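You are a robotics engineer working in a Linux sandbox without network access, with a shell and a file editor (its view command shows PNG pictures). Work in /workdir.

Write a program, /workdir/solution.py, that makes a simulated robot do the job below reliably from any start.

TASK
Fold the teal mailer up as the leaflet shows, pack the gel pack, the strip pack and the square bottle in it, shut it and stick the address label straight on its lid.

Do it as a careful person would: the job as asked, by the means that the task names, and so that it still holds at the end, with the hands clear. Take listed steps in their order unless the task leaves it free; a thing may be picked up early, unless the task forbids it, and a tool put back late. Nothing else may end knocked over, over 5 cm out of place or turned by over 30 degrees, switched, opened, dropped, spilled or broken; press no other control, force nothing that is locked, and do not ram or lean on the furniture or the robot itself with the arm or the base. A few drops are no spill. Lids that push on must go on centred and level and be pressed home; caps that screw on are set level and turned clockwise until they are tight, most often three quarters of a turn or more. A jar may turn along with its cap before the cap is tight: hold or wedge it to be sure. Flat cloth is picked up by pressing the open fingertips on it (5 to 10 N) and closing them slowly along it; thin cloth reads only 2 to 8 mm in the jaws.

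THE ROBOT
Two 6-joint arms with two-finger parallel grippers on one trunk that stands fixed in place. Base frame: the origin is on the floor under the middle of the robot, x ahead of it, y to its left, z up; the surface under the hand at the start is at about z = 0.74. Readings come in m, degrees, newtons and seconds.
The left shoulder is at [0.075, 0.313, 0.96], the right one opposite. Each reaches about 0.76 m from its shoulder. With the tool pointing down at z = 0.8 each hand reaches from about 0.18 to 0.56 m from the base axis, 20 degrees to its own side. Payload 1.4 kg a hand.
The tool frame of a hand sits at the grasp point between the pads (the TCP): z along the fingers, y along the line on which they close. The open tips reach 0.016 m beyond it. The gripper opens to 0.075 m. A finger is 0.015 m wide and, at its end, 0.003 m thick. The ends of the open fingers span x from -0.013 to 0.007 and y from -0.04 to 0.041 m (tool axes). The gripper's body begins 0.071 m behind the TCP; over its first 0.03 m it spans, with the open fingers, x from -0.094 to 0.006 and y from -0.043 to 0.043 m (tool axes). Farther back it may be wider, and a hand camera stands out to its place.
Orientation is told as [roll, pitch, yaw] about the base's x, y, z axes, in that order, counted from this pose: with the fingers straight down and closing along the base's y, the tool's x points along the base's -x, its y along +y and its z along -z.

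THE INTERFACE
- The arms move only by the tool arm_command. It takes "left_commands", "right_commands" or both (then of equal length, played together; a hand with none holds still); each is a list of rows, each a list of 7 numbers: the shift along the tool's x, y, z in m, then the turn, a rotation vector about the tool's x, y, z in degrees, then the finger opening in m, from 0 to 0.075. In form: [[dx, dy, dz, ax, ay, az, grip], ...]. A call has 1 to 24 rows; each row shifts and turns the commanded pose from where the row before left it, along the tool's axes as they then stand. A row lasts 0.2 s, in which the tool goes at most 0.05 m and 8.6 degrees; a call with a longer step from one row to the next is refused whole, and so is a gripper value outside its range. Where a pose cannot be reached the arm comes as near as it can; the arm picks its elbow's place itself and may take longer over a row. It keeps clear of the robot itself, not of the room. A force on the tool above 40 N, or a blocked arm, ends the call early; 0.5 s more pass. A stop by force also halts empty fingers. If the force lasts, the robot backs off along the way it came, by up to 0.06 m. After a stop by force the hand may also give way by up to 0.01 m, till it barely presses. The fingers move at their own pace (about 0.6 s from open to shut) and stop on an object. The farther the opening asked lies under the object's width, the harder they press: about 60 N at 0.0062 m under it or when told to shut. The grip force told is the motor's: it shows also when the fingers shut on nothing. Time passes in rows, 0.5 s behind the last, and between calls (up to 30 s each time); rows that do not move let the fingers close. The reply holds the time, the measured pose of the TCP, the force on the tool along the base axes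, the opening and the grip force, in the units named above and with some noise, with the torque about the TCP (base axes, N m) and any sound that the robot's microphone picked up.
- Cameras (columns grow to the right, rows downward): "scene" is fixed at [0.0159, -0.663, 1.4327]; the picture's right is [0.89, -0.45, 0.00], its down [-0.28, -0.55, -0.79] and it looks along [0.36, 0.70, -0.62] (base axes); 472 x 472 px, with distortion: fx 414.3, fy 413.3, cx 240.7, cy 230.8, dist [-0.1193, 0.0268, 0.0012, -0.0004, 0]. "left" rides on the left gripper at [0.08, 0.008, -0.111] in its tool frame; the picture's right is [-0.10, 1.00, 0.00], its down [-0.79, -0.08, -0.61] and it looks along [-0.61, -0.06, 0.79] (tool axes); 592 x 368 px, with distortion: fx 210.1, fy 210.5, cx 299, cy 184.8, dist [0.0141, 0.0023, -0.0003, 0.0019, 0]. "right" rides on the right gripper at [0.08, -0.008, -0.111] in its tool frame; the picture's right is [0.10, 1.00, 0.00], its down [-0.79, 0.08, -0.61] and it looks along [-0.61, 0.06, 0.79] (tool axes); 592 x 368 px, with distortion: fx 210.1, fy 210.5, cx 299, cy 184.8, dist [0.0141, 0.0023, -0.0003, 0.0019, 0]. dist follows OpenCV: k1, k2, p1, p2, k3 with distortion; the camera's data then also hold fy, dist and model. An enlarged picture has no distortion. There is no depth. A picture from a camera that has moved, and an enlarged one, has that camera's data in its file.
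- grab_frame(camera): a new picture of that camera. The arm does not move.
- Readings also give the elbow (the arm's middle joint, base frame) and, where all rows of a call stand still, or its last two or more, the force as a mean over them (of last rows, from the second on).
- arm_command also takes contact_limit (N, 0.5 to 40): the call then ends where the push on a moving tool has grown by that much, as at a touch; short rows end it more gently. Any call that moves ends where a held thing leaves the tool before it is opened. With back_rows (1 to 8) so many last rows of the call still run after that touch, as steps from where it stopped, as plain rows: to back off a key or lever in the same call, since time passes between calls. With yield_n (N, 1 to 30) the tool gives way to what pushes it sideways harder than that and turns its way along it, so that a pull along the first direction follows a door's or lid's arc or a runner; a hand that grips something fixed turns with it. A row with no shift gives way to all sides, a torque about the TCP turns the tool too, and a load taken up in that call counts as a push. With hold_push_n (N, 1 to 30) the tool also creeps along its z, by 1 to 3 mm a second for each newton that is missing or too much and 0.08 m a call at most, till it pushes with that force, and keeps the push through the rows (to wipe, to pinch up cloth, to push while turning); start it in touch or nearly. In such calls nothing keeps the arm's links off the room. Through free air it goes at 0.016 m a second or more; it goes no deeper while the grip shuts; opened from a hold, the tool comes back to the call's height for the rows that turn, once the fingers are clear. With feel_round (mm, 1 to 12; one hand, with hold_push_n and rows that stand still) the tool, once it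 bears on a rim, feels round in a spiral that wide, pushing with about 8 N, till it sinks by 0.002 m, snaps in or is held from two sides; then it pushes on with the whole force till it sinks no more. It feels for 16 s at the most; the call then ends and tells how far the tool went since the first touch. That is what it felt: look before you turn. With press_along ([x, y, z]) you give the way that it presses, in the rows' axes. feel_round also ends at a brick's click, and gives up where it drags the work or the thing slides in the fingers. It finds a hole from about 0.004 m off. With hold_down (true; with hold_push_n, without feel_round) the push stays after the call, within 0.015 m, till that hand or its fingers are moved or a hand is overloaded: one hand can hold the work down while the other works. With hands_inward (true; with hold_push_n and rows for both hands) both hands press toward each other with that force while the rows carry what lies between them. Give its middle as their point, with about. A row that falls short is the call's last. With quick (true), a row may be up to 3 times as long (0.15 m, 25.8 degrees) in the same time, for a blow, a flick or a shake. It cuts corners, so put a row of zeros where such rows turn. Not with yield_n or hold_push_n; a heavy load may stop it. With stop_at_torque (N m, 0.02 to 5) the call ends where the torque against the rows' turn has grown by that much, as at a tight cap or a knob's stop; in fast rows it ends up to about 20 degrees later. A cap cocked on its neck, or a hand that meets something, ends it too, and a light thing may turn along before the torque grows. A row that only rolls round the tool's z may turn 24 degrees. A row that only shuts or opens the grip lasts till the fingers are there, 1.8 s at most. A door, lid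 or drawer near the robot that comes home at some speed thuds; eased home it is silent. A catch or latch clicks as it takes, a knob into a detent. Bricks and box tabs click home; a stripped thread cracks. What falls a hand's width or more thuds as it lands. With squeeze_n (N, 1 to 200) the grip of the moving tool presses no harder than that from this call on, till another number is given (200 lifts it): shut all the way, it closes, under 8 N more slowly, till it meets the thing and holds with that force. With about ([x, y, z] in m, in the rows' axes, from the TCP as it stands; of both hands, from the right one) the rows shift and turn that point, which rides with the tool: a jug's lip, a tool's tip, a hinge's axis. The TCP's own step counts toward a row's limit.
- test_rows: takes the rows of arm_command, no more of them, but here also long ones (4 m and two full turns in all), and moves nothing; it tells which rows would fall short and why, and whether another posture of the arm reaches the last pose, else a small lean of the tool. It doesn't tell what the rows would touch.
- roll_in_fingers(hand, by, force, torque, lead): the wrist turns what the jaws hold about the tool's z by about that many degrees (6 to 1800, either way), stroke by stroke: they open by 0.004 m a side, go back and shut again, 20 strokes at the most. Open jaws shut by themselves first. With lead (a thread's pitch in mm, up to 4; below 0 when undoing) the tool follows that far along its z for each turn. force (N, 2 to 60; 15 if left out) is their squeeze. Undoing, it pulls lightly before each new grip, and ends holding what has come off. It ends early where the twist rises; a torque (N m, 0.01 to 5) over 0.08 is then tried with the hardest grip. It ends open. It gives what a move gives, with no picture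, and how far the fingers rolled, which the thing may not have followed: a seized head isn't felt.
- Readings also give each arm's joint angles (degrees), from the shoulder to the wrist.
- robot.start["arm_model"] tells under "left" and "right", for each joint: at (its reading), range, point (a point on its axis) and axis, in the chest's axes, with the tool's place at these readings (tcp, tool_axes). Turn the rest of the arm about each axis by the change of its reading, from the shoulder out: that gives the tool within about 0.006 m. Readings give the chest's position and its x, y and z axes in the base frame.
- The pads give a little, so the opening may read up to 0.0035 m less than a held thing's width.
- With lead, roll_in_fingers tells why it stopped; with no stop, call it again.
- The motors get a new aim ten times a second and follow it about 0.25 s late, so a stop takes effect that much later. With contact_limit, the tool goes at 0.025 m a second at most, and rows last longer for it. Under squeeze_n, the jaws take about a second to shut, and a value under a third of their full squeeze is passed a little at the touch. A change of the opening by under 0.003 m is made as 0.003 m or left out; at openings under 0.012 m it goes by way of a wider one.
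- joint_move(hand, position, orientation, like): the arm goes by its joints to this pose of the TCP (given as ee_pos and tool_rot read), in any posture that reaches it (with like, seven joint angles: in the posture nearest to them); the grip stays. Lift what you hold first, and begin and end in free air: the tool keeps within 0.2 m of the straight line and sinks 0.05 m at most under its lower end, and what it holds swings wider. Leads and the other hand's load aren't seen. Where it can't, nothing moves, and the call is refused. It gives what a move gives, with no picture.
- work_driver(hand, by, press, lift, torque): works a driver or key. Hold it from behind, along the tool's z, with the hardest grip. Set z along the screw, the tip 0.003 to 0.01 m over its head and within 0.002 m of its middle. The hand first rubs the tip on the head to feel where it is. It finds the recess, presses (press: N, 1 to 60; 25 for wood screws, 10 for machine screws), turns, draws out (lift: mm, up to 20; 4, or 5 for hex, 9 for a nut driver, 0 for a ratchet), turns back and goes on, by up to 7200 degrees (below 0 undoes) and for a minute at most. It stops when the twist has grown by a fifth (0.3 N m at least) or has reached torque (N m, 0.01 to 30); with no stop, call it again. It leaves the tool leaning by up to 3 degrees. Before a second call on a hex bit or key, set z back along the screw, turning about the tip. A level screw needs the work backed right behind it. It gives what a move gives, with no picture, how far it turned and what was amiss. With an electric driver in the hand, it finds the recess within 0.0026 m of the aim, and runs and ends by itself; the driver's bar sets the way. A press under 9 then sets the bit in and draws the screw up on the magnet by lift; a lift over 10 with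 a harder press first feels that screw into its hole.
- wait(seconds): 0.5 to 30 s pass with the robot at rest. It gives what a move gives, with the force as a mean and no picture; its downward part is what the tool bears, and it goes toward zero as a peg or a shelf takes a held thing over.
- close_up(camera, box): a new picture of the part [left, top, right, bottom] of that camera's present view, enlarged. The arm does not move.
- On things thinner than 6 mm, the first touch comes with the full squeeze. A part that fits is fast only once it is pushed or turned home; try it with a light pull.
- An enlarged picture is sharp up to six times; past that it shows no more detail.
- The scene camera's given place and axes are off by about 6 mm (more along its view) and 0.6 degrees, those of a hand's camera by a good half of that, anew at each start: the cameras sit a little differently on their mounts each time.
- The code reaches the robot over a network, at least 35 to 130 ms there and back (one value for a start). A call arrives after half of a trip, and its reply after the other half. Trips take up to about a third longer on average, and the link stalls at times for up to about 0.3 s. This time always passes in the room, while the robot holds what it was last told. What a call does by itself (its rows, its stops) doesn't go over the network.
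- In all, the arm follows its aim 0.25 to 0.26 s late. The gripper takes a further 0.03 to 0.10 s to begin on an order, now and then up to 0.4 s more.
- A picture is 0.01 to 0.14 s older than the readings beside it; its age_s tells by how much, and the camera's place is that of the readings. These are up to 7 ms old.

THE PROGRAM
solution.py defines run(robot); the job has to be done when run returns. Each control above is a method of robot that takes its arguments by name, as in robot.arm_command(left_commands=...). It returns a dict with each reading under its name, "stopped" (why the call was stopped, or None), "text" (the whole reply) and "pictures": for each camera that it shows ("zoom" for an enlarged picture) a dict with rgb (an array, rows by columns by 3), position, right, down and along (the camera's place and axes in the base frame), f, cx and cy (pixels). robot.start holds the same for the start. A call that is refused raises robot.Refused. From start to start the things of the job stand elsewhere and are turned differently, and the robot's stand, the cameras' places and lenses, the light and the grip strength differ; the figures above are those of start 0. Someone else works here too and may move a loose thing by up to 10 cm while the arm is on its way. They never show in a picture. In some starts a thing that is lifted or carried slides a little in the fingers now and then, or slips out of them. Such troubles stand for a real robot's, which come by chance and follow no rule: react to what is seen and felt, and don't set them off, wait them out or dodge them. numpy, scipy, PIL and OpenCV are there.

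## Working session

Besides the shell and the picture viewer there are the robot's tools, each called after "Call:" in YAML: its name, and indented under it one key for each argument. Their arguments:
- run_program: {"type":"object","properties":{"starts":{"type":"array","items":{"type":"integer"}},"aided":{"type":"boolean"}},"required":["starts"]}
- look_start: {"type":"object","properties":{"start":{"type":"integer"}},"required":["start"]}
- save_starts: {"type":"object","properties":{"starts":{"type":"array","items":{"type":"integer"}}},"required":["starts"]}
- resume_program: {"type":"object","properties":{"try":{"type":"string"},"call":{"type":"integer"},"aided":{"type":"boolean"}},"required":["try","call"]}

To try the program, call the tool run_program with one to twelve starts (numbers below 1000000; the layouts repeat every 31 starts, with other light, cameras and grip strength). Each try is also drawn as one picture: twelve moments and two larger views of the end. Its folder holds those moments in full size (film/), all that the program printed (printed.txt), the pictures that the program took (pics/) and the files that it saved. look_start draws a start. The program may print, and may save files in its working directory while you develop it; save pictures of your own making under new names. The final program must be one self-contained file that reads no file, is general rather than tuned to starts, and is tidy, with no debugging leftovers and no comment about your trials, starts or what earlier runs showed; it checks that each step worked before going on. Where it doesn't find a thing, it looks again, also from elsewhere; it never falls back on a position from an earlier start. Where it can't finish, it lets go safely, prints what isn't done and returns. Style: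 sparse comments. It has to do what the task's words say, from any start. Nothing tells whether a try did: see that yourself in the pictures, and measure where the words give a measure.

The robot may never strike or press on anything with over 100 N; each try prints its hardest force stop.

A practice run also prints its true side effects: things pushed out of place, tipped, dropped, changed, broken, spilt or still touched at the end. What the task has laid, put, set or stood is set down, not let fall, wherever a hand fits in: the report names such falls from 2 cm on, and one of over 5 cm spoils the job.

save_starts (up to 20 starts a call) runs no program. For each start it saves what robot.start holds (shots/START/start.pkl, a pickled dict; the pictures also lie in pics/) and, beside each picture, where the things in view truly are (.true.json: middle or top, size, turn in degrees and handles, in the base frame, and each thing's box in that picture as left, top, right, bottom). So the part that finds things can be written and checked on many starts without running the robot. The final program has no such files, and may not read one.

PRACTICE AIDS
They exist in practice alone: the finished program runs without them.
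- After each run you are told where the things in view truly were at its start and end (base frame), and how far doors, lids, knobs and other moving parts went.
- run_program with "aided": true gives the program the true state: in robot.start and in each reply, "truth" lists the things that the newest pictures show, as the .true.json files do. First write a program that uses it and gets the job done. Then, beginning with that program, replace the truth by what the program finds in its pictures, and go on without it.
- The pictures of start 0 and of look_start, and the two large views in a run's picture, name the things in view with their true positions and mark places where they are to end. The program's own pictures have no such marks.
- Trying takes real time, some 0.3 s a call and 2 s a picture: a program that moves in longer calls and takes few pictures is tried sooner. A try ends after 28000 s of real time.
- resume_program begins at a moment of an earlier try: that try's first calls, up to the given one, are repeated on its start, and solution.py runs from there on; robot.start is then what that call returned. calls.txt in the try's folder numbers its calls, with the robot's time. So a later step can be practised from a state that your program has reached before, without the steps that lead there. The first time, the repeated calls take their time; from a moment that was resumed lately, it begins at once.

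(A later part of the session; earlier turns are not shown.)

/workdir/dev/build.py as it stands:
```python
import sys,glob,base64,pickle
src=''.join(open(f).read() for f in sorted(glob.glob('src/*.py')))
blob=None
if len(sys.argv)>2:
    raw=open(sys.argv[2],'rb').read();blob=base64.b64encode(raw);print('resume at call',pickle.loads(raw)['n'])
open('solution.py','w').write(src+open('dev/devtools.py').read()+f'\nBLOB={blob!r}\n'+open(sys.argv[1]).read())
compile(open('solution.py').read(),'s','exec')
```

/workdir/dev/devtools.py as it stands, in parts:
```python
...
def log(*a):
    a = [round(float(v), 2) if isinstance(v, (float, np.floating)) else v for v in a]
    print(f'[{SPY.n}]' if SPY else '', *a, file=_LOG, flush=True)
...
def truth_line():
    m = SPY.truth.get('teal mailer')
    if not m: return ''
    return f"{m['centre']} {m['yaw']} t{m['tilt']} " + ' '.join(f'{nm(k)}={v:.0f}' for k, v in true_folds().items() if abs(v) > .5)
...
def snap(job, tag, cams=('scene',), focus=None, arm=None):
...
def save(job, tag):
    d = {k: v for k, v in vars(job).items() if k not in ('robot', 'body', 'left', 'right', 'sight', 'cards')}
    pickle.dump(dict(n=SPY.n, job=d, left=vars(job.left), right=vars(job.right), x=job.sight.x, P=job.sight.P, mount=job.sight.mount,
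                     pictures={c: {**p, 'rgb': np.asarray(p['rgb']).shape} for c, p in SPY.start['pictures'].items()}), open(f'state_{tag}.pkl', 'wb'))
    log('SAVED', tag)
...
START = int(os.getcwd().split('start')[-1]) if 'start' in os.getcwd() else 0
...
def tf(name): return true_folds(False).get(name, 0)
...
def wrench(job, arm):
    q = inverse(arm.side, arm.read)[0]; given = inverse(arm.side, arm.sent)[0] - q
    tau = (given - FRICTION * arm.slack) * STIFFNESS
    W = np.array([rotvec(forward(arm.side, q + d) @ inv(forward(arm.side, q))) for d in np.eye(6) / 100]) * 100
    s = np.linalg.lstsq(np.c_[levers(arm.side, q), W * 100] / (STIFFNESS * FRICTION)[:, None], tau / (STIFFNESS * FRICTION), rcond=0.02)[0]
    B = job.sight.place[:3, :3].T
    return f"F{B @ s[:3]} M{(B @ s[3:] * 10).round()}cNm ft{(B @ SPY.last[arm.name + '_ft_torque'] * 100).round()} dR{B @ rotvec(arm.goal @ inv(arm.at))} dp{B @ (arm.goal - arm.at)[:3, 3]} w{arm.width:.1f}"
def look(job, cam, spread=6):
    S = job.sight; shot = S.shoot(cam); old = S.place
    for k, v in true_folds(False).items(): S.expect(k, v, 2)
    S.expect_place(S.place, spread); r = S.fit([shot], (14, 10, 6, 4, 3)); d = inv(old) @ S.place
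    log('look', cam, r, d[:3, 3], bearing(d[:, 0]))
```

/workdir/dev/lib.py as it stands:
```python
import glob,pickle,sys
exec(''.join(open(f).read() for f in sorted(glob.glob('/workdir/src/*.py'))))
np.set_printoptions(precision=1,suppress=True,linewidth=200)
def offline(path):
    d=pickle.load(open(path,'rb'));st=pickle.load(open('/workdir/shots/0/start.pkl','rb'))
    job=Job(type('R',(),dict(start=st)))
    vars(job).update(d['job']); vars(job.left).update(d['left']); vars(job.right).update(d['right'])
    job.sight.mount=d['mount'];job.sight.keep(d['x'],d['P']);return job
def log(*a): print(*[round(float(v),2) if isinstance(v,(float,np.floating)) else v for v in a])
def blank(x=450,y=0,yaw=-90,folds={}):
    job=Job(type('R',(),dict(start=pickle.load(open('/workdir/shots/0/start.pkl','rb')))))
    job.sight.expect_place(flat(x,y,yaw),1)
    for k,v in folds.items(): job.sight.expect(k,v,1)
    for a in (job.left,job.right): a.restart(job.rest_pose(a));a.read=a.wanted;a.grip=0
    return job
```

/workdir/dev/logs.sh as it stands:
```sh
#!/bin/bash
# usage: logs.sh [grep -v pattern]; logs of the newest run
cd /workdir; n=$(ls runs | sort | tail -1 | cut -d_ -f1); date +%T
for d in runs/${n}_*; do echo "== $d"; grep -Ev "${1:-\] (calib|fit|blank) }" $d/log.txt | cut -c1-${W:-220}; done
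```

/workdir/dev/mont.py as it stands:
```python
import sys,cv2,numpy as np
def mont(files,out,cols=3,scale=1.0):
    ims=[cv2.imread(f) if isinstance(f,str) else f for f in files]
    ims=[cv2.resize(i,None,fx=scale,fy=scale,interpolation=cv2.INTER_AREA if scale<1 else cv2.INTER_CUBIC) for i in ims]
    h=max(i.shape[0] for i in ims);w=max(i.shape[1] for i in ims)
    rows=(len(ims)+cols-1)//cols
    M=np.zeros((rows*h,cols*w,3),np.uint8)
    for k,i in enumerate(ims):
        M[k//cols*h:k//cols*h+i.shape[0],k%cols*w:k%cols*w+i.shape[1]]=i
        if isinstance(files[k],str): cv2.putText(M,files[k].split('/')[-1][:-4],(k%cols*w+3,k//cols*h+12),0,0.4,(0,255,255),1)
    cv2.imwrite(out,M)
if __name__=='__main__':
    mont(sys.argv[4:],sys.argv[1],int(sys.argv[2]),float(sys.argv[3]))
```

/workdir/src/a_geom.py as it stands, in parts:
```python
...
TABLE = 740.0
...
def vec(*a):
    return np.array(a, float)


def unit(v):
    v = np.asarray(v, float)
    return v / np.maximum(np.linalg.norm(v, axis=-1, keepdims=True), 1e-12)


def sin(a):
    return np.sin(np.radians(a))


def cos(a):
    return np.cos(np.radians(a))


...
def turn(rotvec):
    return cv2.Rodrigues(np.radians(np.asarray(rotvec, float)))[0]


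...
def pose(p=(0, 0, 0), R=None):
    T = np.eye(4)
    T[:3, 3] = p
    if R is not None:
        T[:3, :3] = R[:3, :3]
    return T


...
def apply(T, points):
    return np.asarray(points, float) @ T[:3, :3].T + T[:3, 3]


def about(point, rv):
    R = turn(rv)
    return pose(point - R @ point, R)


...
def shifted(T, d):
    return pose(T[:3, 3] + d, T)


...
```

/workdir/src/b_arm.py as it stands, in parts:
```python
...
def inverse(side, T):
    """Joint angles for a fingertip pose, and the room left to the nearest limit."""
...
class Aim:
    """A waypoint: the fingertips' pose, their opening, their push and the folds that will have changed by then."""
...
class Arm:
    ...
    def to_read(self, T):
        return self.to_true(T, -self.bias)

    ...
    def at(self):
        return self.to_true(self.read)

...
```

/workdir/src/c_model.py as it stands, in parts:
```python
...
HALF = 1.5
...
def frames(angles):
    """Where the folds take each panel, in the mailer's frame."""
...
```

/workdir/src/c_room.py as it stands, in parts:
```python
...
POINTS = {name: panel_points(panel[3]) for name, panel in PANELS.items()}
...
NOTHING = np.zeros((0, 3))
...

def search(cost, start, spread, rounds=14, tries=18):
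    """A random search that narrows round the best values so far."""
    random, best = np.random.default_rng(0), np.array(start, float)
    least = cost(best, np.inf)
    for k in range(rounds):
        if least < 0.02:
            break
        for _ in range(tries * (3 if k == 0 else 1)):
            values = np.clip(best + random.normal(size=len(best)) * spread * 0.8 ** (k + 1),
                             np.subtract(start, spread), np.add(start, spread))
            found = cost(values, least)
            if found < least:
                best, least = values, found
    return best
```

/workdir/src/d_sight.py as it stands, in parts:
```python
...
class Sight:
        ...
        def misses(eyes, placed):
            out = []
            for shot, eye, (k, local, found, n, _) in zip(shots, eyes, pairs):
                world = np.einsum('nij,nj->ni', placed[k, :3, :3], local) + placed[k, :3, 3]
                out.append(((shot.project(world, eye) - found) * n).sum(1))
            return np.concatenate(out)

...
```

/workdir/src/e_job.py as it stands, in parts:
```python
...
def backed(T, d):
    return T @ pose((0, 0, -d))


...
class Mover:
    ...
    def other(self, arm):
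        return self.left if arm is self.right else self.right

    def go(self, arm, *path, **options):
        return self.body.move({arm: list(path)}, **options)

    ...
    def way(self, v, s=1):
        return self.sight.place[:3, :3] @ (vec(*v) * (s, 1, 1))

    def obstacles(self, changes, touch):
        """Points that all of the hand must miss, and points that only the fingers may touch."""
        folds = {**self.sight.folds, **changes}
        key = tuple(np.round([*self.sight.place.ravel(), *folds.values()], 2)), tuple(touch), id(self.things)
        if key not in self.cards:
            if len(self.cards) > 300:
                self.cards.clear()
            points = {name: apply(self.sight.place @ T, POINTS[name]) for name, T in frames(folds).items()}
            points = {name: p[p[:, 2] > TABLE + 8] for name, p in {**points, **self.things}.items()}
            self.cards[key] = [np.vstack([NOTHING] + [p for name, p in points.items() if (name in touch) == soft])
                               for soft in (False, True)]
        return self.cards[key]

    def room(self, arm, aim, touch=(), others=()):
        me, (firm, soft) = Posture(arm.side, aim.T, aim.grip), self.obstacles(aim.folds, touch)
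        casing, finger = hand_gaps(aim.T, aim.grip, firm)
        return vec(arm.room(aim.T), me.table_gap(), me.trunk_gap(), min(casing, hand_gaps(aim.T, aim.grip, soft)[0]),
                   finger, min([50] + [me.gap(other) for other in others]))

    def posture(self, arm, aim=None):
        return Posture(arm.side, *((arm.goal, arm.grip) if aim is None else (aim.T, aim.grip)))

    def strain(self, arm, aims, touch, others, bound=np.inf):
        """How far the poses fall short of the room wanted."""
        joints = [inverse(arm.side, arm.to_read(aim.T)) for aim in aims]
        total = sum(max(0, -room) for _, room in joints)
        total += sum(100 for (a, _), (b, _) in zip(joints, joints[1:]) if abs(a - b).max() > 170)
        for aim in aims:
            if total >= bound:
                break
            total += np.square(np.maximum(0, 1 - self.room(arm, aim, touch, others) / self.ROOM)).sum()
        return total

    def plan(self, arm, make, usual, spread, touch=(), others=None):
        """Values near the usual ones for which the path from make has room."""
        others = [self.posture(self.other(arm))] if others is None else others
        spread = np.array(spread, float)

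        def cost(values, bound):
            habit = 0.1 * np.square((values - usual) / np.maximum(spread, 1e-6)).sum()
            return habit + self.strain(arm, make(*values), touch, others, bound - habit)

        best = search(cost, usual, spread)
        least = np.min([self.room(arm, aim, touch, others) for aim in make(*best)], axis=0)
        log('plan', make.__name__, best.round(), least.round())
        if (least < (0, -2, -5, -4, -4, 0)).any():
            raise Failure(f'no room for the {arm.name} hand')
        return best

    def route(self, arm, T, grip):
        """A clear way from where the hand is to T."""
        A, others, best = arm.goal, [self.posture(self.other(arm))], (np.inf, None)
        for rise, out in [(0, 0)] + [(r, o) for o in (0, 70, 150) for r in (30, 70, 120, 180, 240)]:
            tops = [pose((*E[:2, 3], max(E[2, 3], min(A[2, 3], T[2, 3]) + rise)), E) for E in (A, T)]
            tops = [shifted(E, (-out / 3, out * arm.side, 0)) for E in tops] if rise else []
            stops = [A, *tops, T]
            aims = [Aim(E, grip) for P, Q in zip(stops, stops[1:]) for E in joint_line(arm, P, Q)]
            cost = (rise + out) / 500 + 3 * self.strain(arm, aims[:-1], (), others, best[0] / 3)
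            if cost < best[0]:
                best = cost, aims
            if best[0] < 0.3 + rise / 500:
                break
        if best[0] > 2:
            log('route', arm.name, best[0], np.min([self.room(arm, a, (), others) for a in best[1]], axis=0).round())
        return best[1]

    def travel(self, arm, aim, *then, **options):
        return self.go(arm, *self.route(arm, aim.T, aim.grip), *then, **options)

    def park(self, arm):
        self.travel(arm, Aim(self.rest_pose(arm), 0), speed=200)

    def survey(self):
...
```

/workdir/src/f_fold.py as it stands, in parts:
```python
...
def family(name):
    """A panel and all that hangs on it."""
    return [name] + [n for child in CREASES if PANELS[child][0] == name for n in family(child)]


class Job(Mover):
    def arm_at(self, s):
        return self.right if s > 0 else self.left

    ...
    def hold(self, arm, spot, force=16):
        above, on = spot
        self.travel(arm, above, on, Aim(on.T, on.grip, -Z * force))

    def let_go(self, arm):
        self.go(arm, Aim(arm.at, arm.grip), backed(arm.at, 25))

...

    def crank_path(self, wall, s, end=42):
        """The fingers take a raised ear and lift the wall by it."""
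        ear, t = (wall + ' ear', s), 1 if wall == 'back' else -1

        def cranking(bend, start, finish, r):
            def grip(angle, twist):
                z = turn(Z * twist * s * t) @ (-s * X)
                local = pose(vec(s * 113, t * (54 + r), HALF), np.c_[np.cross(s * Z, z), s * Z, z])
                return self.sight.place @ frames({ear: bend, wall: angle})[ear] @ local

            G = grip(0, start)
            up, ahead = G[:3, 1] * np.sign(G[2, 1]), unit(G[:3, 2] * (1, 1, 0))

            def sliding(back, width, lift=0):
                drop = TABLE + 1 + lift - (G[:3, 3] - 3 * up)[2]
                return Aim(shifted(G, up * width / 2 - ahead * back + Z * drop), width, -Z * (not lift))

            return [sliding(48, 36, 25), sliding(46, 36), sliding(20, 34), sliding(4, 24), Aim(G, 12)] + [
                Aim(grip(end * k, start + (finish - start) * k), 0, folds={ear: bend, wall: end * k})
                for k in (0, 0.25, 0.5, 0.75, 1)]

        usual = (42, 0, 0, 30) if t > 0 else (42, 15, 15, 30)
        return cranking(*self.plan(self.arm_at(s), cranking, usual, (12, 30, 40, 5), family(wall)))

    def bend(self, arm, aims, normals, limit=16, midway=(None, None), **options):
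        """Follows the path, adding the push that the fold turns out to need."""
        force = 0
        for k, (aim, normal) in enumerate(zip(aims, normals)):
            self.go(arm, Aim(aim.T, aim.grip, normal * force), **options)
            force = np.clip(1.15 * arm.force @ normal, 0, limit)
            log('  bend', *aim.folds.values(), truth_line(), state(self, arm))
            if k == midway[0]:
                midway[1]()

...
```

```bash
cd /workdir; python3 - <<'E'
s=open('src/c_room.py').read()
s=s[:s.index('def search(')]+'''def search(misses, usual, spread, tries=24):
    """The values within the spread that miss least, with a slight liking for the usual ones."""
    usual, spread = np.array(usual, float), np.array(spread, float)

    def residuals(u):
        return np.r_[misses(usual + u * spread), 0.25 * u]

    def cost(u):
        return np.square(residuals(u)).sum()

    best = np.zeros(len(usual))
    if cost(best) > 0.02:
        best = least_squares(residuals, best, jac=lambda u: slopes(residuals, u), bounds=(-1, 1), max_nfev=10,
                             ftol=0.02).x
    if cost(best) > 1:
        guess = min(np.random.default_rng(0).uniform(-0.8, 0.8, (tries, len(usual))), key=cost)
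        best = min(best, least_squares(residuals, guess, jac=lambda u: slopes(residuals, u), bounds=(-1, 1),
                                       max_nfev=10, ftol=0.02).x, key=cost)
    return usual + best * spread


def slopes(function, x, step=0.03):
    here = function(x)
    return np.array([function(x + d) - here for d in np.eye(len(x)) * step]).T / step


'''
open('src/c_room.py','w').write(s)
s=open('src/e_job.py').read()
a=s.index('    def strain(');b=s.index("        least = np.min([self.room")
s=s[:a]+'''    def wants(self, arm, aims, touch, others):
        """How far the poses fall short of the room wanted."""
        joints = np.array([inverse(arm.side, arm.to_read(aim.T))[0] for aim in aims])
        short = [np.maximum(0, 1 - self.room(arm, aim, touch, others) / self.ROOM) for aim in aims]
        return np.r_[np.ravel(short), 10.0 * (abs(np.diff(joints, axis=0)) > 170).sum()]

    def plan(self, arm, make, usual, spread, touch=(), others=None):
        """Values near the usual ones for which the path from make has room."""
        others = [self.posture(self.other(arm))] if others is None else others
        best = search(lambda values: self.wants(arm, make(*values), touch, others), usual, spread)
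'''+s[b:]
s=s.replace("3 * self.strain(arm, aims[:-1], (), others, best[0] / 3)","3 * np.square(self.wants(arm, aims, (), others)[:-7]).sum()")
open('src/e_job.py','w').write(s)

s=open('src/f_fold.py').read()
a=s.index('    def crank_path(');b=s.index('    def bend(')
s=s[:a]+'''    def crank_path(self, wall, s, flip=1):
        """The fingers take a raised ear and, turning it like a handle, fold the wall right over."""
        ear, t = (wall + ' ear', s), 1 if wall == 'back' else -1
        start, rest = self.sight.place, self.sight.folds[wall]
        knots = (rest, 50, 95, 155)

        def cranking(twist, bend, bend_half, bend_end, pitch_half, pitch_end, yaw_half, yaw_end, dx, dy):
            z, y = turn(Z * twist * s * t) @ (-s * X), s * flip * Z
            held = pose(vec(s * 111, t * 84, HALF), np.c_[np.cross(y, z), y, z])

            def grip(angle):
                def along(*values):
                    return np.interp(angle, knots, values)
                folds = {wall: angle, ear: along(bend, bend_half, 3, bend_end)}
                place = about(apply(start, (100 * s, 0, 0)), Z * along(0, yaw_half / 2, yaw_half, yaw_end)) @ start
                place = shifted(place, along(0, 0.5, 1, 1) * vec(dx, dy, 0))
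                place = place @ about(-54 * t * Y, X * t * along(0, pitch_half / 4, pitch_half, pitch_end))
                return Aim(place @ frames(folds)[ear] @ held, 0, folds={**folds, 'place': place})

            G = grip(rest).T
            up, ahead = G[:3, 1] * np.sign(G[2, 1]), unit(G[:3, 2] * (1, 1, 0))

            def sliding(back, width, lift=0):
                drop = TABLE + 1 + lift - (G[:3, 3] - 3 * up)[2]
                return Aim(shifted(G, up * width / 2 - ahead * back + Z * drop), width, -Z * (not lift))

            return [sliding(48, 36, 25), sliding(46, 36), sliding(20, 34), sliding(4, 24), Aim(G, 12)] + [
                grip(angle) for angle in (rest, 30, 50, 72, 95, 115, 135, 155)]

        usual, spread = (25, 46, 38, -8, 20, 14, 0, 10 * s, 0, 0), (15, 12, 20, 12, 18, 14, 30, 30, 60, 60)
        return cranking(*self.plan(self.arm_at(s), cranking, usual, spread, family(wall), others=[]))

'''+s[b:]
open('src/f_fold.py','w').write(s)

s=open('src/e_job.py').read()
a=s.index('    def obstacles(');b=s.index('    def room(')
s=s[:a]+'''    def obstacles(self, changes, touch):
        """Points that all of the hand must miss, and points that only the fingers may touch."""
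        folds = {**self.sight.folds, **changes}
        place = folds.pop('place', self.sight.place)
        key = tuple(folds.values())
        if key not in self.cards:
            if len(self.cards) > 300:
                self.cards.clear()
            self.cards[key] = {name: apply(T, POINTS[name]) for name, T in frames(folds).items()}
        card = [np.vstack([NOTHING] + [p for name, p in self.cards[key].items() if (name in touch) == soft])
                for soft in (False, True)]
        groups = [np.vstack([apply(place, p)] + [q for name, q in self.things.items() if (name in touch) == soft])
                  for p, soft in zip(card, (False, True))]
        return [p[p[:, 2] > TABLE + 8] for p in groups]

'''+s[b:]
open('src/e_job.py','w').write(s)
E
cat > dev/t.py <<'E'
exec(open('/workdir/dev/lib.py').read())
import time
for pl in ((420,-15,-103),(467,-74,-111),(443,-138,-111),(384,-64,-111),(434,-61,-91),(400,0,-95)):
    job=blank(*pl);t0=time.time()
    try: job.crank_path('back',1)
    except Failure as e: print(e)
    print(pl,round(time.time()-t0,1))
for pl in ((460,-40,-90),(460,-40,-105),(460,0,-115)):
  for flip in (1,-1):
    job=blank(*pl,{'back':90,'front':5});t0=time.time()
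    try: job.crank_path('front',1,flip)
    except Failure as e: print(e)
    print(pl,flip,round(time.time()-t0,1))
E
python3 dev/t.py
```

```text
plan cranking [ 19.  55.  39. -20.  34.  13.  -0.   4.  -2.   7.] [  6.   9. 102.   8.  10.  50.]
(420, -15, -103) 3.7
plan cranking [ 18.  52.  28. -20.  38.  13.   2.   2.   4.   6.] [  5.   8. 120.   7.  10.  50.]
(467, -74, -111) 2.7
plan cranking [ 17.  53.  43. -12.  30.  17.   0.   4.  34.  31.] [  4.   4. 114.  -0.   7.  50.]
(443, -138, -111) 5.3
plan cranking [ 21.  58.  41. -15.  28.   7.   2.  12.  17.  12.] [ 6. 10. 75.  8.  9. 50.]
(384, -64, -111) 2.2
plan cranking [ 10.  55.  32. -15.  38.  13.   0. -14.   1.  21.] [-28. -10. 140.  -2.   8.  50.]
no room for the right hand
(434, -61, -91) 5.7
plan cranking [ 16.  49.  24. -20.  38.  12.   1.  -3.  -4.  12.] [  5.   4. 107.   7.  10.  50.]
(400, 0, -95) 3.5
plan cranking [ 40.  39.  40. -20.  28.   5.  -3.  -6. -23. -54.] [ 2. 12. 12.  2. -3. 50.]
(460, -40, -90) 1 5.5
plan cranking [ 35.  35.  28. -15.  26.   6.  -7.  -7. -34.  26.] [-16. -10.   9. -12.  -7.  50.]
no room for the right hand
(460, -40, -90) -1 4.1
plan cranking [ 40.  55.  39. -20.  21.   6.   0.  16. -21. -14.] [  2.  12. -22.   2.  -3.  50.]
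no room for the right hand
(460, -40, -105) 1 4.0
plan cranking [ 25.  48.  37. -12.  17.  13.   1.   7.  -6.   6.] [ 1.  8.  7.  1. -4. 50.]
(460, -40, -105) -1 3.7
plan cranking [ 34.  58.  54. -20.  25.   9.   6.  33. -18. -49.] [  2.   9. -25.   1.  -8.  50.]
no room for the right hand
(460, 0, -115) 1 5.5
plan cranking [ 18.  50.  32. -18.  37.  14.  -7.  13.  14.   1.] [13.  8. 14.  6.  2. 50.]
(460, 0, -115) -1 4.6
```

```bash
cd /workdir; cat > exp/e20.py <<'E'
def scoop(job,y,kind):
    R=job.right
    def tip(x,z,a,*push):
        T={'A':job.at(1,(x,y,z),90,5,0),'B':job.at(1,(x,y,z),90,3+.6*a,0),'C':job.at(1,(x+3,y,z),180,12-.6*a,180)}[kind]
        return Aim(T,0,job.way(push or (0,0,0)))
    job.travel(R,tip(157,40,0),tip(156,14,0));look(job,'right',2)
    job.go(R,tip(152,0,0,0,0,-1.5),tip(146,0,0,-2,0,-1),tip(146,0,0,-7,0,-.5),speed=40)
    job.go(R,*[tip(98+48*cos(a),48*sin(a),a,-7*cos(a),0,-7*sin(a)) for a in (14,28,42)],speed=60);a=truth_line()
    job.go(R,shifted(R.at,job.way((5,0,3))),tip(160,40,0));log('scoop',kind,a,'->',truth_line())
def experiment(job):
    S=job.sight;L,R=job.left,job.right
    job.survey()
    kind={19:'B',28:'A',17:'C'}[START];ear=('back ear',1)
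    T=job.at(-1,(20,0,3),150,35,180);job.hold(L,(Aim(backed(T,25),0),Aim(T,0)))
    for k in range(3):
        scoop(job,75,kind)
        if tf(ear)>7: break
    else: return
    c=job.crank_path('back',1)
    job.travel(R,c[0]);job.go(R,*c[1:5],speed=60);log('in',truth_line())
    job.go(R,c[5],rest=3);job.let_go(L);job.park(L);log('pinch',truth_line(),wrench(job,R));save(job,'pinch')
    for k,aim in enumerate(c[6:]):
        a=aim.folds['back']
        job.go(R,Aim(aim.T,0,-Z*a/30),speed=80,spin=25);log(a,aim.folds[ear],truth_line(),wrench(job,R))
        if k in (1,3,5): snap(job,f'c{k}')
    job.robot.wait(seconds=20);snap(job,'end',('scene','left'));log(wrench(job,R))
    for aim in c[-2:-5:-1]: job.go(R,aim,speed=80);log(aim.folds['back'],truth_line(),wrench(job,R))
    save(job,'top')
E
python3 dev/build.py exp/e20.py
```

```text
(no output)
```

Call:
run_program:
  starts: [19,28,17]
  aided: true

```text
start 19: the program ran to its end; ended at 110 s after 56 calls; force stops 0; side effects: wj mailer right back ear is still touched; picture: runs/029_start19/film.png
truly, at the start (base frame, m): teal mailer middle [0.42, -0.015, 0.741], turned -103.0 degrees; gel pack middle [0.636, 0.212, 0.748], turned -163.0 degrees; teal mailer inside top [0.424, -0.016, 0.743], turned -103.0 degrees; strip pack middle [0.453, 0.272, 0.748], turned -94.0 degrees; square bottle middle [0.378, 0.226, 0.755], turned -90.0 degrees; address label middle [0.64, -0.417, 0.815], turned -112.0 degrees; teal mailer right front ear middle [0.314, -0.112, 0.741], turned to -0.0 degrees (shut 90.0, open 0.0); teal mailer right outer wall middle [0.391, -0.14, 0.741], turned to -0.0 degrees (shut 90.0, open 0.0); teal mailer right wall top middle [0.384, -0.171, 0.741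], turned to 0.0 degrees (shut 90.0, open 0.0); teal mailer right inner wall middle [0.376, -0.202, 0.741], turned to 0.0 degrees (shut 90.0, open 0.0); manifold lid middle [0.393, 0.674, 0.765], turned -90.0 degrees; teal mailer front wall middle [0.34, 0.003, 0.741], turned to 0.0 degrees (shut 90.0, open 0.0); teal mailer right back ear middle [0.473, -0.15, 0.741], turned to 0.0 degrees (shut 90.0, open 0.0); teal mailer back wall middle [0.501, -0.034, 0.741], turned to -0.0 degrees (shut 90.0, open 0.0); stopcock holder middle [0.5, 0.69, 0.748], turned -90.0 degrees; teal mailer right lid wing middle [0.556, -0.158, 0.741], turned to 0.0 degrees (shut 90.0, open 0.0)
truly, at the end (base frame, m): teal mailer middle [0.383, 0.005, 0.775], turned -85.0 degrees; gel pack middle [0.636, 0.212, 0.748], turned -163.0 degrees; teal mailer inside top [0.386, 0.006, 0.778], turned -85.0 degrees; strip pack middle [0.453, 0.272, 0.748], turned -94.0 degrees; square bottle middle [0.335, 0.265, 0.755], turned -151.0 degrees; address label middle [0.64, -0.417, 0.815], turned -112.0 degrees; teal mailer right back ear middle [0.423, -0.11, 0.809], turned to 16.1 degrees (shut 90.0, open 0.0); teal mailer right outer wall middle [0.396, -0.121, 0.771], turned to -3.0 degrees (shut 90.0, open 0.0); teal mailer right wall top middle [0.399, -0.153, 0.768], turned to 1.0 degrees (shut 90.0, open 0.0); teal mailer right inner wall middle [0.403, -0.185, 0.767], turned to 0.7 degrees (shut 90.0, open 0.0); teal mailer right lid wing middle [0.377, -0.107, 0.88], turned to 0.0 degrees (shut 90.0, open 0.0); teal mailer right front ear middle [0.317, -0.119, 0.746], turned to 3.2 degrees (shut 90.0, open 0.0); teal mailer back wall middle [0.416, 0.008, 0.818], turned to 106.3 degrees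 (shut 90.0, open 0.0); teal mailer lid middle [0.368, 0.001, 0.883], turned to 0.0 degrees (shut 90.0, open 0.0); teal mailer front wall middle [0.305, -0.001, 0.747], turned to 1.8 degrees (shut 90.0, open 0.0); teal mailer left lid wing middle [0.357, 0.109, 0.886], turned to 0.0 degrees (shut 90.0, open 0.0)
truly, parts that move: teal mailer right front ear turns from 90 (shut) to 0 (open) degrees: -0 at the start, -0 to 5.4 on the way, 3.2 at the end; teal mailer right outer wall turns from 90 (shut) to 0 (open) degrees: -0 at the start, -6.8 to 3.7 on the way, -3 at the end; teal mailer right wall top turns from 90 (shut) to 0 (open) degrees: 0 at the start, 0 to 1 on the way, 1 at the end; teal mailer right inner wall turns from 90 (shut) to 0 (open) degrees: 0 at the start, 0 to 0.7 on the way, 0.7 at the end; teal mailer front wall turns from 90 (shut) to 0 (open) degrees: 0 at the start, 0 to 1.8 on the way, 1.8 at the end; teal mailer right back ear turns from 90 (shut) to 0 (open) degrees: 0 at the start, -24.5 to 52.6 on the way, 16.1 at the end; teal mailer back wall turns from 90 (shut) to 0 (open) degrees: -0 at the start, -0.9 to 147 on the way, 106.3 at the end; teal mailer right lid wing turns from 90 (shut) to 0 (open) degrees: 0 at the start, 0 to 0 on the way, 0 at the end

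start 28: the program ran to its end; ended at 36 s after 24 calls; force stops 0; side effects: none; picture: runs/029_start28/film.png
truly, at the start (base frame, m): teal mailer middle [0.467, -0.074, 0.741], turned -111.0 degrees; gel pack middle [0.601, 0.28, 0.748], turned -142.0 degrees; teal mailer inside top [0.47, -0.075, 0.743], turned -111.0 degrees; strip pack middle [0.696, 0.176, 0.748], turned 2.0 degrees; square bottle middle [0.422, 0.23, 0.755], turned 117.0 degrees; address label middle [0.462, -0.451, 0.815], turned -75.0 degrees; teal mailer right front ear middle [0.347, -0.154, 0.741], turned to -0.0 degrees (shut 90.0, open 0.0); teal mailer front wall middle [0.389, -0.044, 0.741], turned to 0.0 degrees (shut 90.0, open 0.0); teal mailer right outer wall middle [0.42, -0.192, 0.741], turned to -0.0 degrees (shut 90.0, open 0.0); teal mailer right wall top middle [0.409, -0.223, 0.741], turned to 0.0 degrees (shut 90.0, open 0.0); teal mailer right inner wall middle [0.397, -0.252, 0.741], turned to 0.0 degrees (shut 90.0, open 0.0); teal mailer right back ear middle [0.5, -0.214, 0.741], turned to 0.0 degrees (shut 90.0, open 0.0); teal mailer left front ear middle [0.433, 0.067, 0.741], turned to -0.0 degrees (shut 90.0, open 0.0); teal mailer back wall middle [0.544, -0.104, 0.741], turned to -0.0 degrees (shut 90.0, open 0.0); manifold lid middle [0.443, 0.674, 0.765], turned -90.0 degrees; teal mailer left outer wall middle [0.513, 0.045, 0.741], turned to -0.0 degrees (shut 90.0, open 0.0)
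truly, at the end (base frame, m): teal mailer middle [0.467, -0.074, 0.741], turned -111.0 degrees; gel pack middle [0.601, 0.28, 0.748], turned -142.0 degrees; teal mailer inside top [0.47, -0.075, 0.743], turned -111.0 degrees; strip pack middle [0.696, 0.176, 0.748], turned 2.0 degrees; square bottle middle [0.422, 0.23, 0.755], turned 117.0 degrees; address label middle [0.462, -0.451, 0.815], turned -75.0 degrees; teal mailer right inner wall middle [0.397, -0.252, 0.741], turned to 0.0 degrees (shut 90.0, open 0.0); teal mailer right wall top middle [0.409, -0.223, 0.741], turned to 0.0 degrees (shut 90.0, open 0.0); teal mailer right front ear middle [0.347, -0.154, 0.741], turned to -0.0 degrees (shut 90.0, open 0.0); teal mailer right outer wall middle [0.42, -0.192, 0.741], turned to -0.0 degrees (shut 90.0, open 0.0); teal mailer right back ear middle [0.5, -0.214, 0.741], turned to 0.0 degrees (shut 90.0, open 0.0); label feeder middle [0.498, -0.442, 0.777], turned -75.0 degrees; teal mailer left front ear middle [0.433, 0.067, 0.741], turned to -0.0 degrees (shut 90.0, open 0.0); teal mailer front wall middle [0.389, -0.044, 0.741], turned to 0.0 degrees (shut 90.0, open 0.0); teal mailer right lid wing middle [0.581, -0.234, 0.741], turned to 0.0 degrees (shut 90.0, open 0.0); teal mailer left inner wall middle [0.536, 0.105, 0.741], turned to 0.0 degrees (shut 90.0, open 0.0)
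truly, parts that move: teal mailer right front ear turns from 90 (shut) to 0 (open) degrees: -0 at the start, -0 to -0 on the way, -0 at the end; teal mailer front wall turns from 90 (shut) to 0 (open) degrees: 0 at the start, 0 to 0 on the way, 0 at the end; teal mailer right outer wall turns from 90 (shut) to 0 (open) degrees: -0 at the start, -0 to -0 on the way, -0 at the end; teal mailer right wall top turns from 90 (shut) to 0 (open) degrees: 0 at the start, 0 to 0 on the way, 0 at the end; teal mailer right inner wall turns from 90 (shut) to 0 (open) degrees: 0 at the start, 0 to 0 on the way, 0 at the end; teal mailer right back ear turns from 90 (shut) to 0 (open) degrees: 0 at the start, 0 to 0 on the way, 0 at the end; teal mailer left front ear turns from 90 (shut) to 0 (open) degrees: -0 at the start, -0 to -0 on the way, -0 at the end; teal mailer back wall turns from 90 (shut) to 0 (open) degrees: -0 at the start, -0 to -0 on the way, -0 at the end
EXC

start 17: the program ran to its end; ended at 60 s after 40 calls; force stops 0; side effects: wj mailer is still touched; picture: runs/029_start17/film.png
truly, at the start (base frame, m): teal mailer middle [0.384, -0.064, 0.741], turned -111.0 degrees; gel pack middle [0.361, 0.333, 0.748], turned 31.0 degrees; teal mailer inside top [0.388, -0.065, 0.743], turned -111.0 degrees; strip pack middle [0.286, 0.216, 0.748], turned -140.0 degrees; square bottle middle [0.498, 0.177, 0.755], turned 150.0 degrees; address label middle [0.521, -0.327, 0.815], turned -125.0 degrees; teal mailer right front ear middle [0.265, -0.144, 0.741], turned to -0.0 degrees (shut 90.0, open 0.0); teal mailer right outer wall middle [0.338, -0.182, 0.741], turned to -0.0 degrees (shut 90.0, open 0.0); teal mailer right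 wall top middle [0.326, -0.212, 0.741], turned to 0.0 degrees (shut 90.0, open 0.0); teal mailer front wall middle [0.307, -0.033, 0.741], turned to 0.0 degrees (shut 90.0, open 0.0); teal mailer left front ear middle [0.352, 0.077, 0.741], turned to -0.0 degrees (shut 90.0, open 0.0); teal mailer right inner wall middle [0.315, -0.242, 0.741], turned to 0.0 degrees (shut 90.0, open 0.0); teal mailer left inner wall middle [0.454, 0.115, 0.741], turned to 0.0 degrees (shut 90.0, open 0.0); teal mailer left wall top middle [0.443, 0.085, 0.741], turned to 0.0 degrees (shut 90.0, open 0.0); teal mailer right back ear middle [0.417, -0.204, 0.741], turned to 0.0 degrees (shut 90.0, open 0.0); teal mailer left outer wall middle [0.431, 0.055, 0.741], turned to -0.0 degrees (shut 90.0, open 0.0)
truly, at the end (base frame, m): teal mailer middle [0.385, -0.063, 0.741], turned -111.0 degrees; gel pack middle [0.361, 0.333, 0.748], turned 31.0 degrees; teal mailer inside top [0.389, -0.065, 0.743], turned -111.0 degrees; strip pack middle [0.286, 0.216, 0.748], turned -140.0 degrees; square bottle middle [0.498, 0.177, 0.755], turned 150.0 degrees; address label middle [0.521, -0.327, 0.815], turned -125.0 degrees; teal mailer right back ear middle [0.419, -0.203, 0.742], turned to -0.0 degrees (shut 90.0, open 0.0); teal mailer back wall middle [0.463, -0.093, 0.742], turned to 0.0 degrees (shut 90.0, open 0.0); teal mailer right wall top middle [0.328, -0.212, 0.742], turned to 0.0 degrees (shut 90.0, open 0.0); teal mailer front wall middle [0.308, -0.034, 0.742], turned to 0.0 degrees (shut 90.0, open 0.0); teal mailer right inner wall middle [0.316, -0.242, 0.742], turned to -0.0 degrees (shut 90.0, open 0.0); teal mailer left outer wall middle [0.431, 0.056, 0.742], turned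 to 0.0 degrees (shut 90.0, open 0.0); teal mailer right outer wall middle [0.339, -0.182, 0.742], turned to 0.0 degrees (shut 90.0, open 0.0); teal mailer left back ear middle [0.504, 0.018, 0.742], turned to 0.0 degrees (shut 90.0, open 0.0); teal mailer left front ear middle [0.351, 0.077, 0.742], turned to 0.0 degrees (shut 90.0, open 0.0); teal mailer right lid wing middle [0.5, -0.224, 0.742], turned to 0.0 degrees (shut 90.0, open 0.0)
truly, parts that move: teal mailer right front ear turns from 90 (shut) to 0 (open) degrees: -0 at the start, -0 to -0 on the way, -0 at the end; teal mailer right outer wall turns from 90 (shut) to 0 (open) degrees: -0 at the start, -0 to -0 on the way, 0 at the end; teal mailer right wall top turns from 90 (shut) to 0 (open) degrees: 0 at the start, 0 to 0 on the way, 0 at the end; teal mailer front wall turns from 90 (shut) to 0 (open) degrees: 0 at the start, 0 to 0 on the way, 0 at the end; teal mailer left front ear turns from 90 (shut) to 0 (open) degrees: -0 at the start, -0 to -0 on the way, 0 at the end; teal mailer right inner wall turns from 90 (shut) to 0 (open) degrees: 0 at the start, 0 to 0 on the way, -0 at the end; teal mailer left inner wall turns from 90 (shut) to 0 (open) degrees: 0 at the start, 0 to 0 on the way, -0 at the end; teal mailer left wall top turns from 90 (shut) to 0 (open) degrees: 0 at the start, 0 to 0 on the way, -0 at the end
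```

```bash
cd /workdir; W=260 dev/logs.sh '\] (calib|fit|blank) |^  |^$'; python3 dev/mont.py pics/m.png 3 0.9 runs/029_start19/s*.jpg
```

```text
20:36:06
== runs/029_start17
[27] look right 0.82 [ 0.9 -0.8 -0. ] 0.15
[30] scoop C [0.385, -0.064, 0.741] -111.0 t0  -> [0.385, -0.064, 0.741] -111.0 t0 
[32] look right 0.83 [-0.1 -0.3 -0. ] 0.11
[35] scoop C [0.385, -0.063, 0.741] -111.0 t0  -> [0.385, -0.063, 0.741] -111.0 t0 
[37] look right 0.84 [ 0.2 -0.  -0. ] 0.15
[40] scoop C [0.385, -0.063, 0.741] -111.0 t0  -> [0.385, -0.063, 0.741] -111.0 t0 
[40] real 78.03 cpu 5.23
== runs/029_start19
[27] look right 0.83 [ 1. -1. -0.] 0.19
[30] scoop B [0.421, -0.011, 0.741] -102.0 t0 beR=20 -> [0.421, -0.011, 0.741] -102.0 t0 beR=4
[32] look right 0.9 [-2.5 -0.1  0. ] 0.89
[35] scoop B [0.424, -0.006, 0.741] -99.0 t0 beR=15 -> [0.425, -0.005, 0.741] -98.0 t0 beR=10
[35] plan cranking [ 20.  56.  40. -19.  31.  13.  -0.   5.  -1.   4.] [ 3.  9. 95.  8. 10. 50.]
[37] in [0.425, -0.004, 0.741] -98.0 t0 beR=32
[40] pinch [0.423, 0.0, 0.743] -99.0 t1 beR=53 back=-1 lid=2 F[-0.5 -1.8 -3.5] M[-10. -16.  -6.]cNm ft[24. 13. -6.] dR[-3.1 -3.4  0.5] dp[  6.7 -14.4 -15.1] w2.1
[40] SAVED pinch
[41] 30 46.57 [0.409, 0.005, 0.741] -101.0 t0 beR=44 back=24 lid=1 F[-1.2  0.3 -1.7] M[ 22. -39.   7.]cNm ft[-39.   9.   2.] dR[ 2.3 -1.3  0.6] dp[ 1.3  4.9 -2.7] w2.7
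[42] 50 40.46 [0.403, 0.002, 0.742] -97.0 t0 beR=42 back=46 F[-1.   0.2 -3.1] M[ 37. -16.  -1.]cNm ft[-29.  29. -16.] dR[ 2.7 -1.   0.5] dp[ 0.5  6.2 -0.3] w2.4
[43] c1 [0.403, 0.001, 0.742] -97.0 t0 beR=42 back=46 | 
[44] 72 22.15 [0.374, -0.01, 0.748] -83.0 t3 beR=40 back=78 front=1 F[-1.2  0.9 -4. ] M[50. -4.  4.]cNm ft[-37.  53. -12.] dR[ 5.  -0.5  0.3] dp[-1.3 11.2  7.2] w2.4
[45] 95 3.0 [0.366, 0.006, 0.759] -88.0 t7 beR=16 oR=-7 back=117 front=1 F[-3.3  3.1 -4.9] M[ 30. -31.   2.]cNm ft[-28.  59.  13.] dR[ 6.4 -0.1 -1.4] dp[-1.6 19.7 13.7] w2.1
[46] c3 [0.366, 0.006, 0.759] -88.0 t7 beR=16 oR=-7 back=117 front=1 | 
[47] 115 -4.33 [0.366, 0.014, 0.751] -89.0 t5 beR=6 oR=-5 back=131 front=1 F[-1.9 -0.4 -1.9] M[ 46. -53. -81.]cNm ft[-42.  50.  37.] dR[ 7.8 -0.1 -2.8] dp[ 0.9 25.4 16.6] w2.1
[48] 135 -11.65 [0.366, 0.015, 0.744] -89.0 t2 beR=-7 back=140 front=2 F[-1.6 -1.5 -1.4] M[ 65. -73. -89.]cNm ft[-56.  13.  14.] dR[ 9.6 -0.1 -2.3] dp[-0.2 27.  19.7] w2.1
[49] c5 [0.366, 0.015, 0.744] -89.0 t2 beR=-7 back=140 front=2 | 
[50] 155 -18.98 [0.363, 0.018, 0.742] -86.0 t0 beR=-20 back=145 front=1 F[-2.3  0.1 -6.2] M[ 81. -87. -66.]cNm ft[-89.  14.  20.] dR[ 7.3 -2.7 -3.6] dp[ 6.  22.8  3.7] w4.5
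[53] end [0.364, 0.018, 0.748] -86.0 t4 beR=-24 oR=4 feR=3 back=147 front=1 | 
[53] F[-2.3  0.1 -6.2] M[ 81. -87. -66.]cNm ft[-78.  15.  26.] dR[ 7.3 -2.7 -3.6] dp[ 6.  22.8  3.7] w4.5
[54] 135 [0.385, 0.014, 0.766] -86.0 t13 beR=-10 tR=1 oR=1 iR=1 feR=5 back=139 front=2 F[-1.3  0.3 -0.3] M[ 13. -16. -26.]cNm ft[-8. -8.  2.] dR[ 1.2 -0.6 -1. ] dp[ 1.4  5.1 -0.2] w2.1
[55] 115 [0.382, 0.006, 0.765] -84.0 t16 beR=6 oR=-3 tR=1 iR=1 feR=1 back=123 front=2 F[-1.7  1.6 -0.6] M[-1. -1.  6.]cNm ft[-3. -4.  5.] dR[ 1.   0.1 -0.2] dp[-1.2  3.8  2.1] w1.8
[56] 95 [0.383, 0.005, 0.775] -85.0 t21 beR=16 oR=-3 tR=1 iR=1 feR=3 back=106 front=2 F[-0.8  3.8 -1.4] M[-16.  12.  62.]cNm ft[-8. -9.  4.] dR[0.8 0.3 0.3] dp[-1.6  3.6  2.5] w1.8
[56] SAVED top
[56] real 164.83 cpu 8.24
== runs/029_start28
[24] Traceback (most recent call last):
<run_path>.Failure: the left arm cannot reach far enough
[24] real 40.9 cpu 4.64
```

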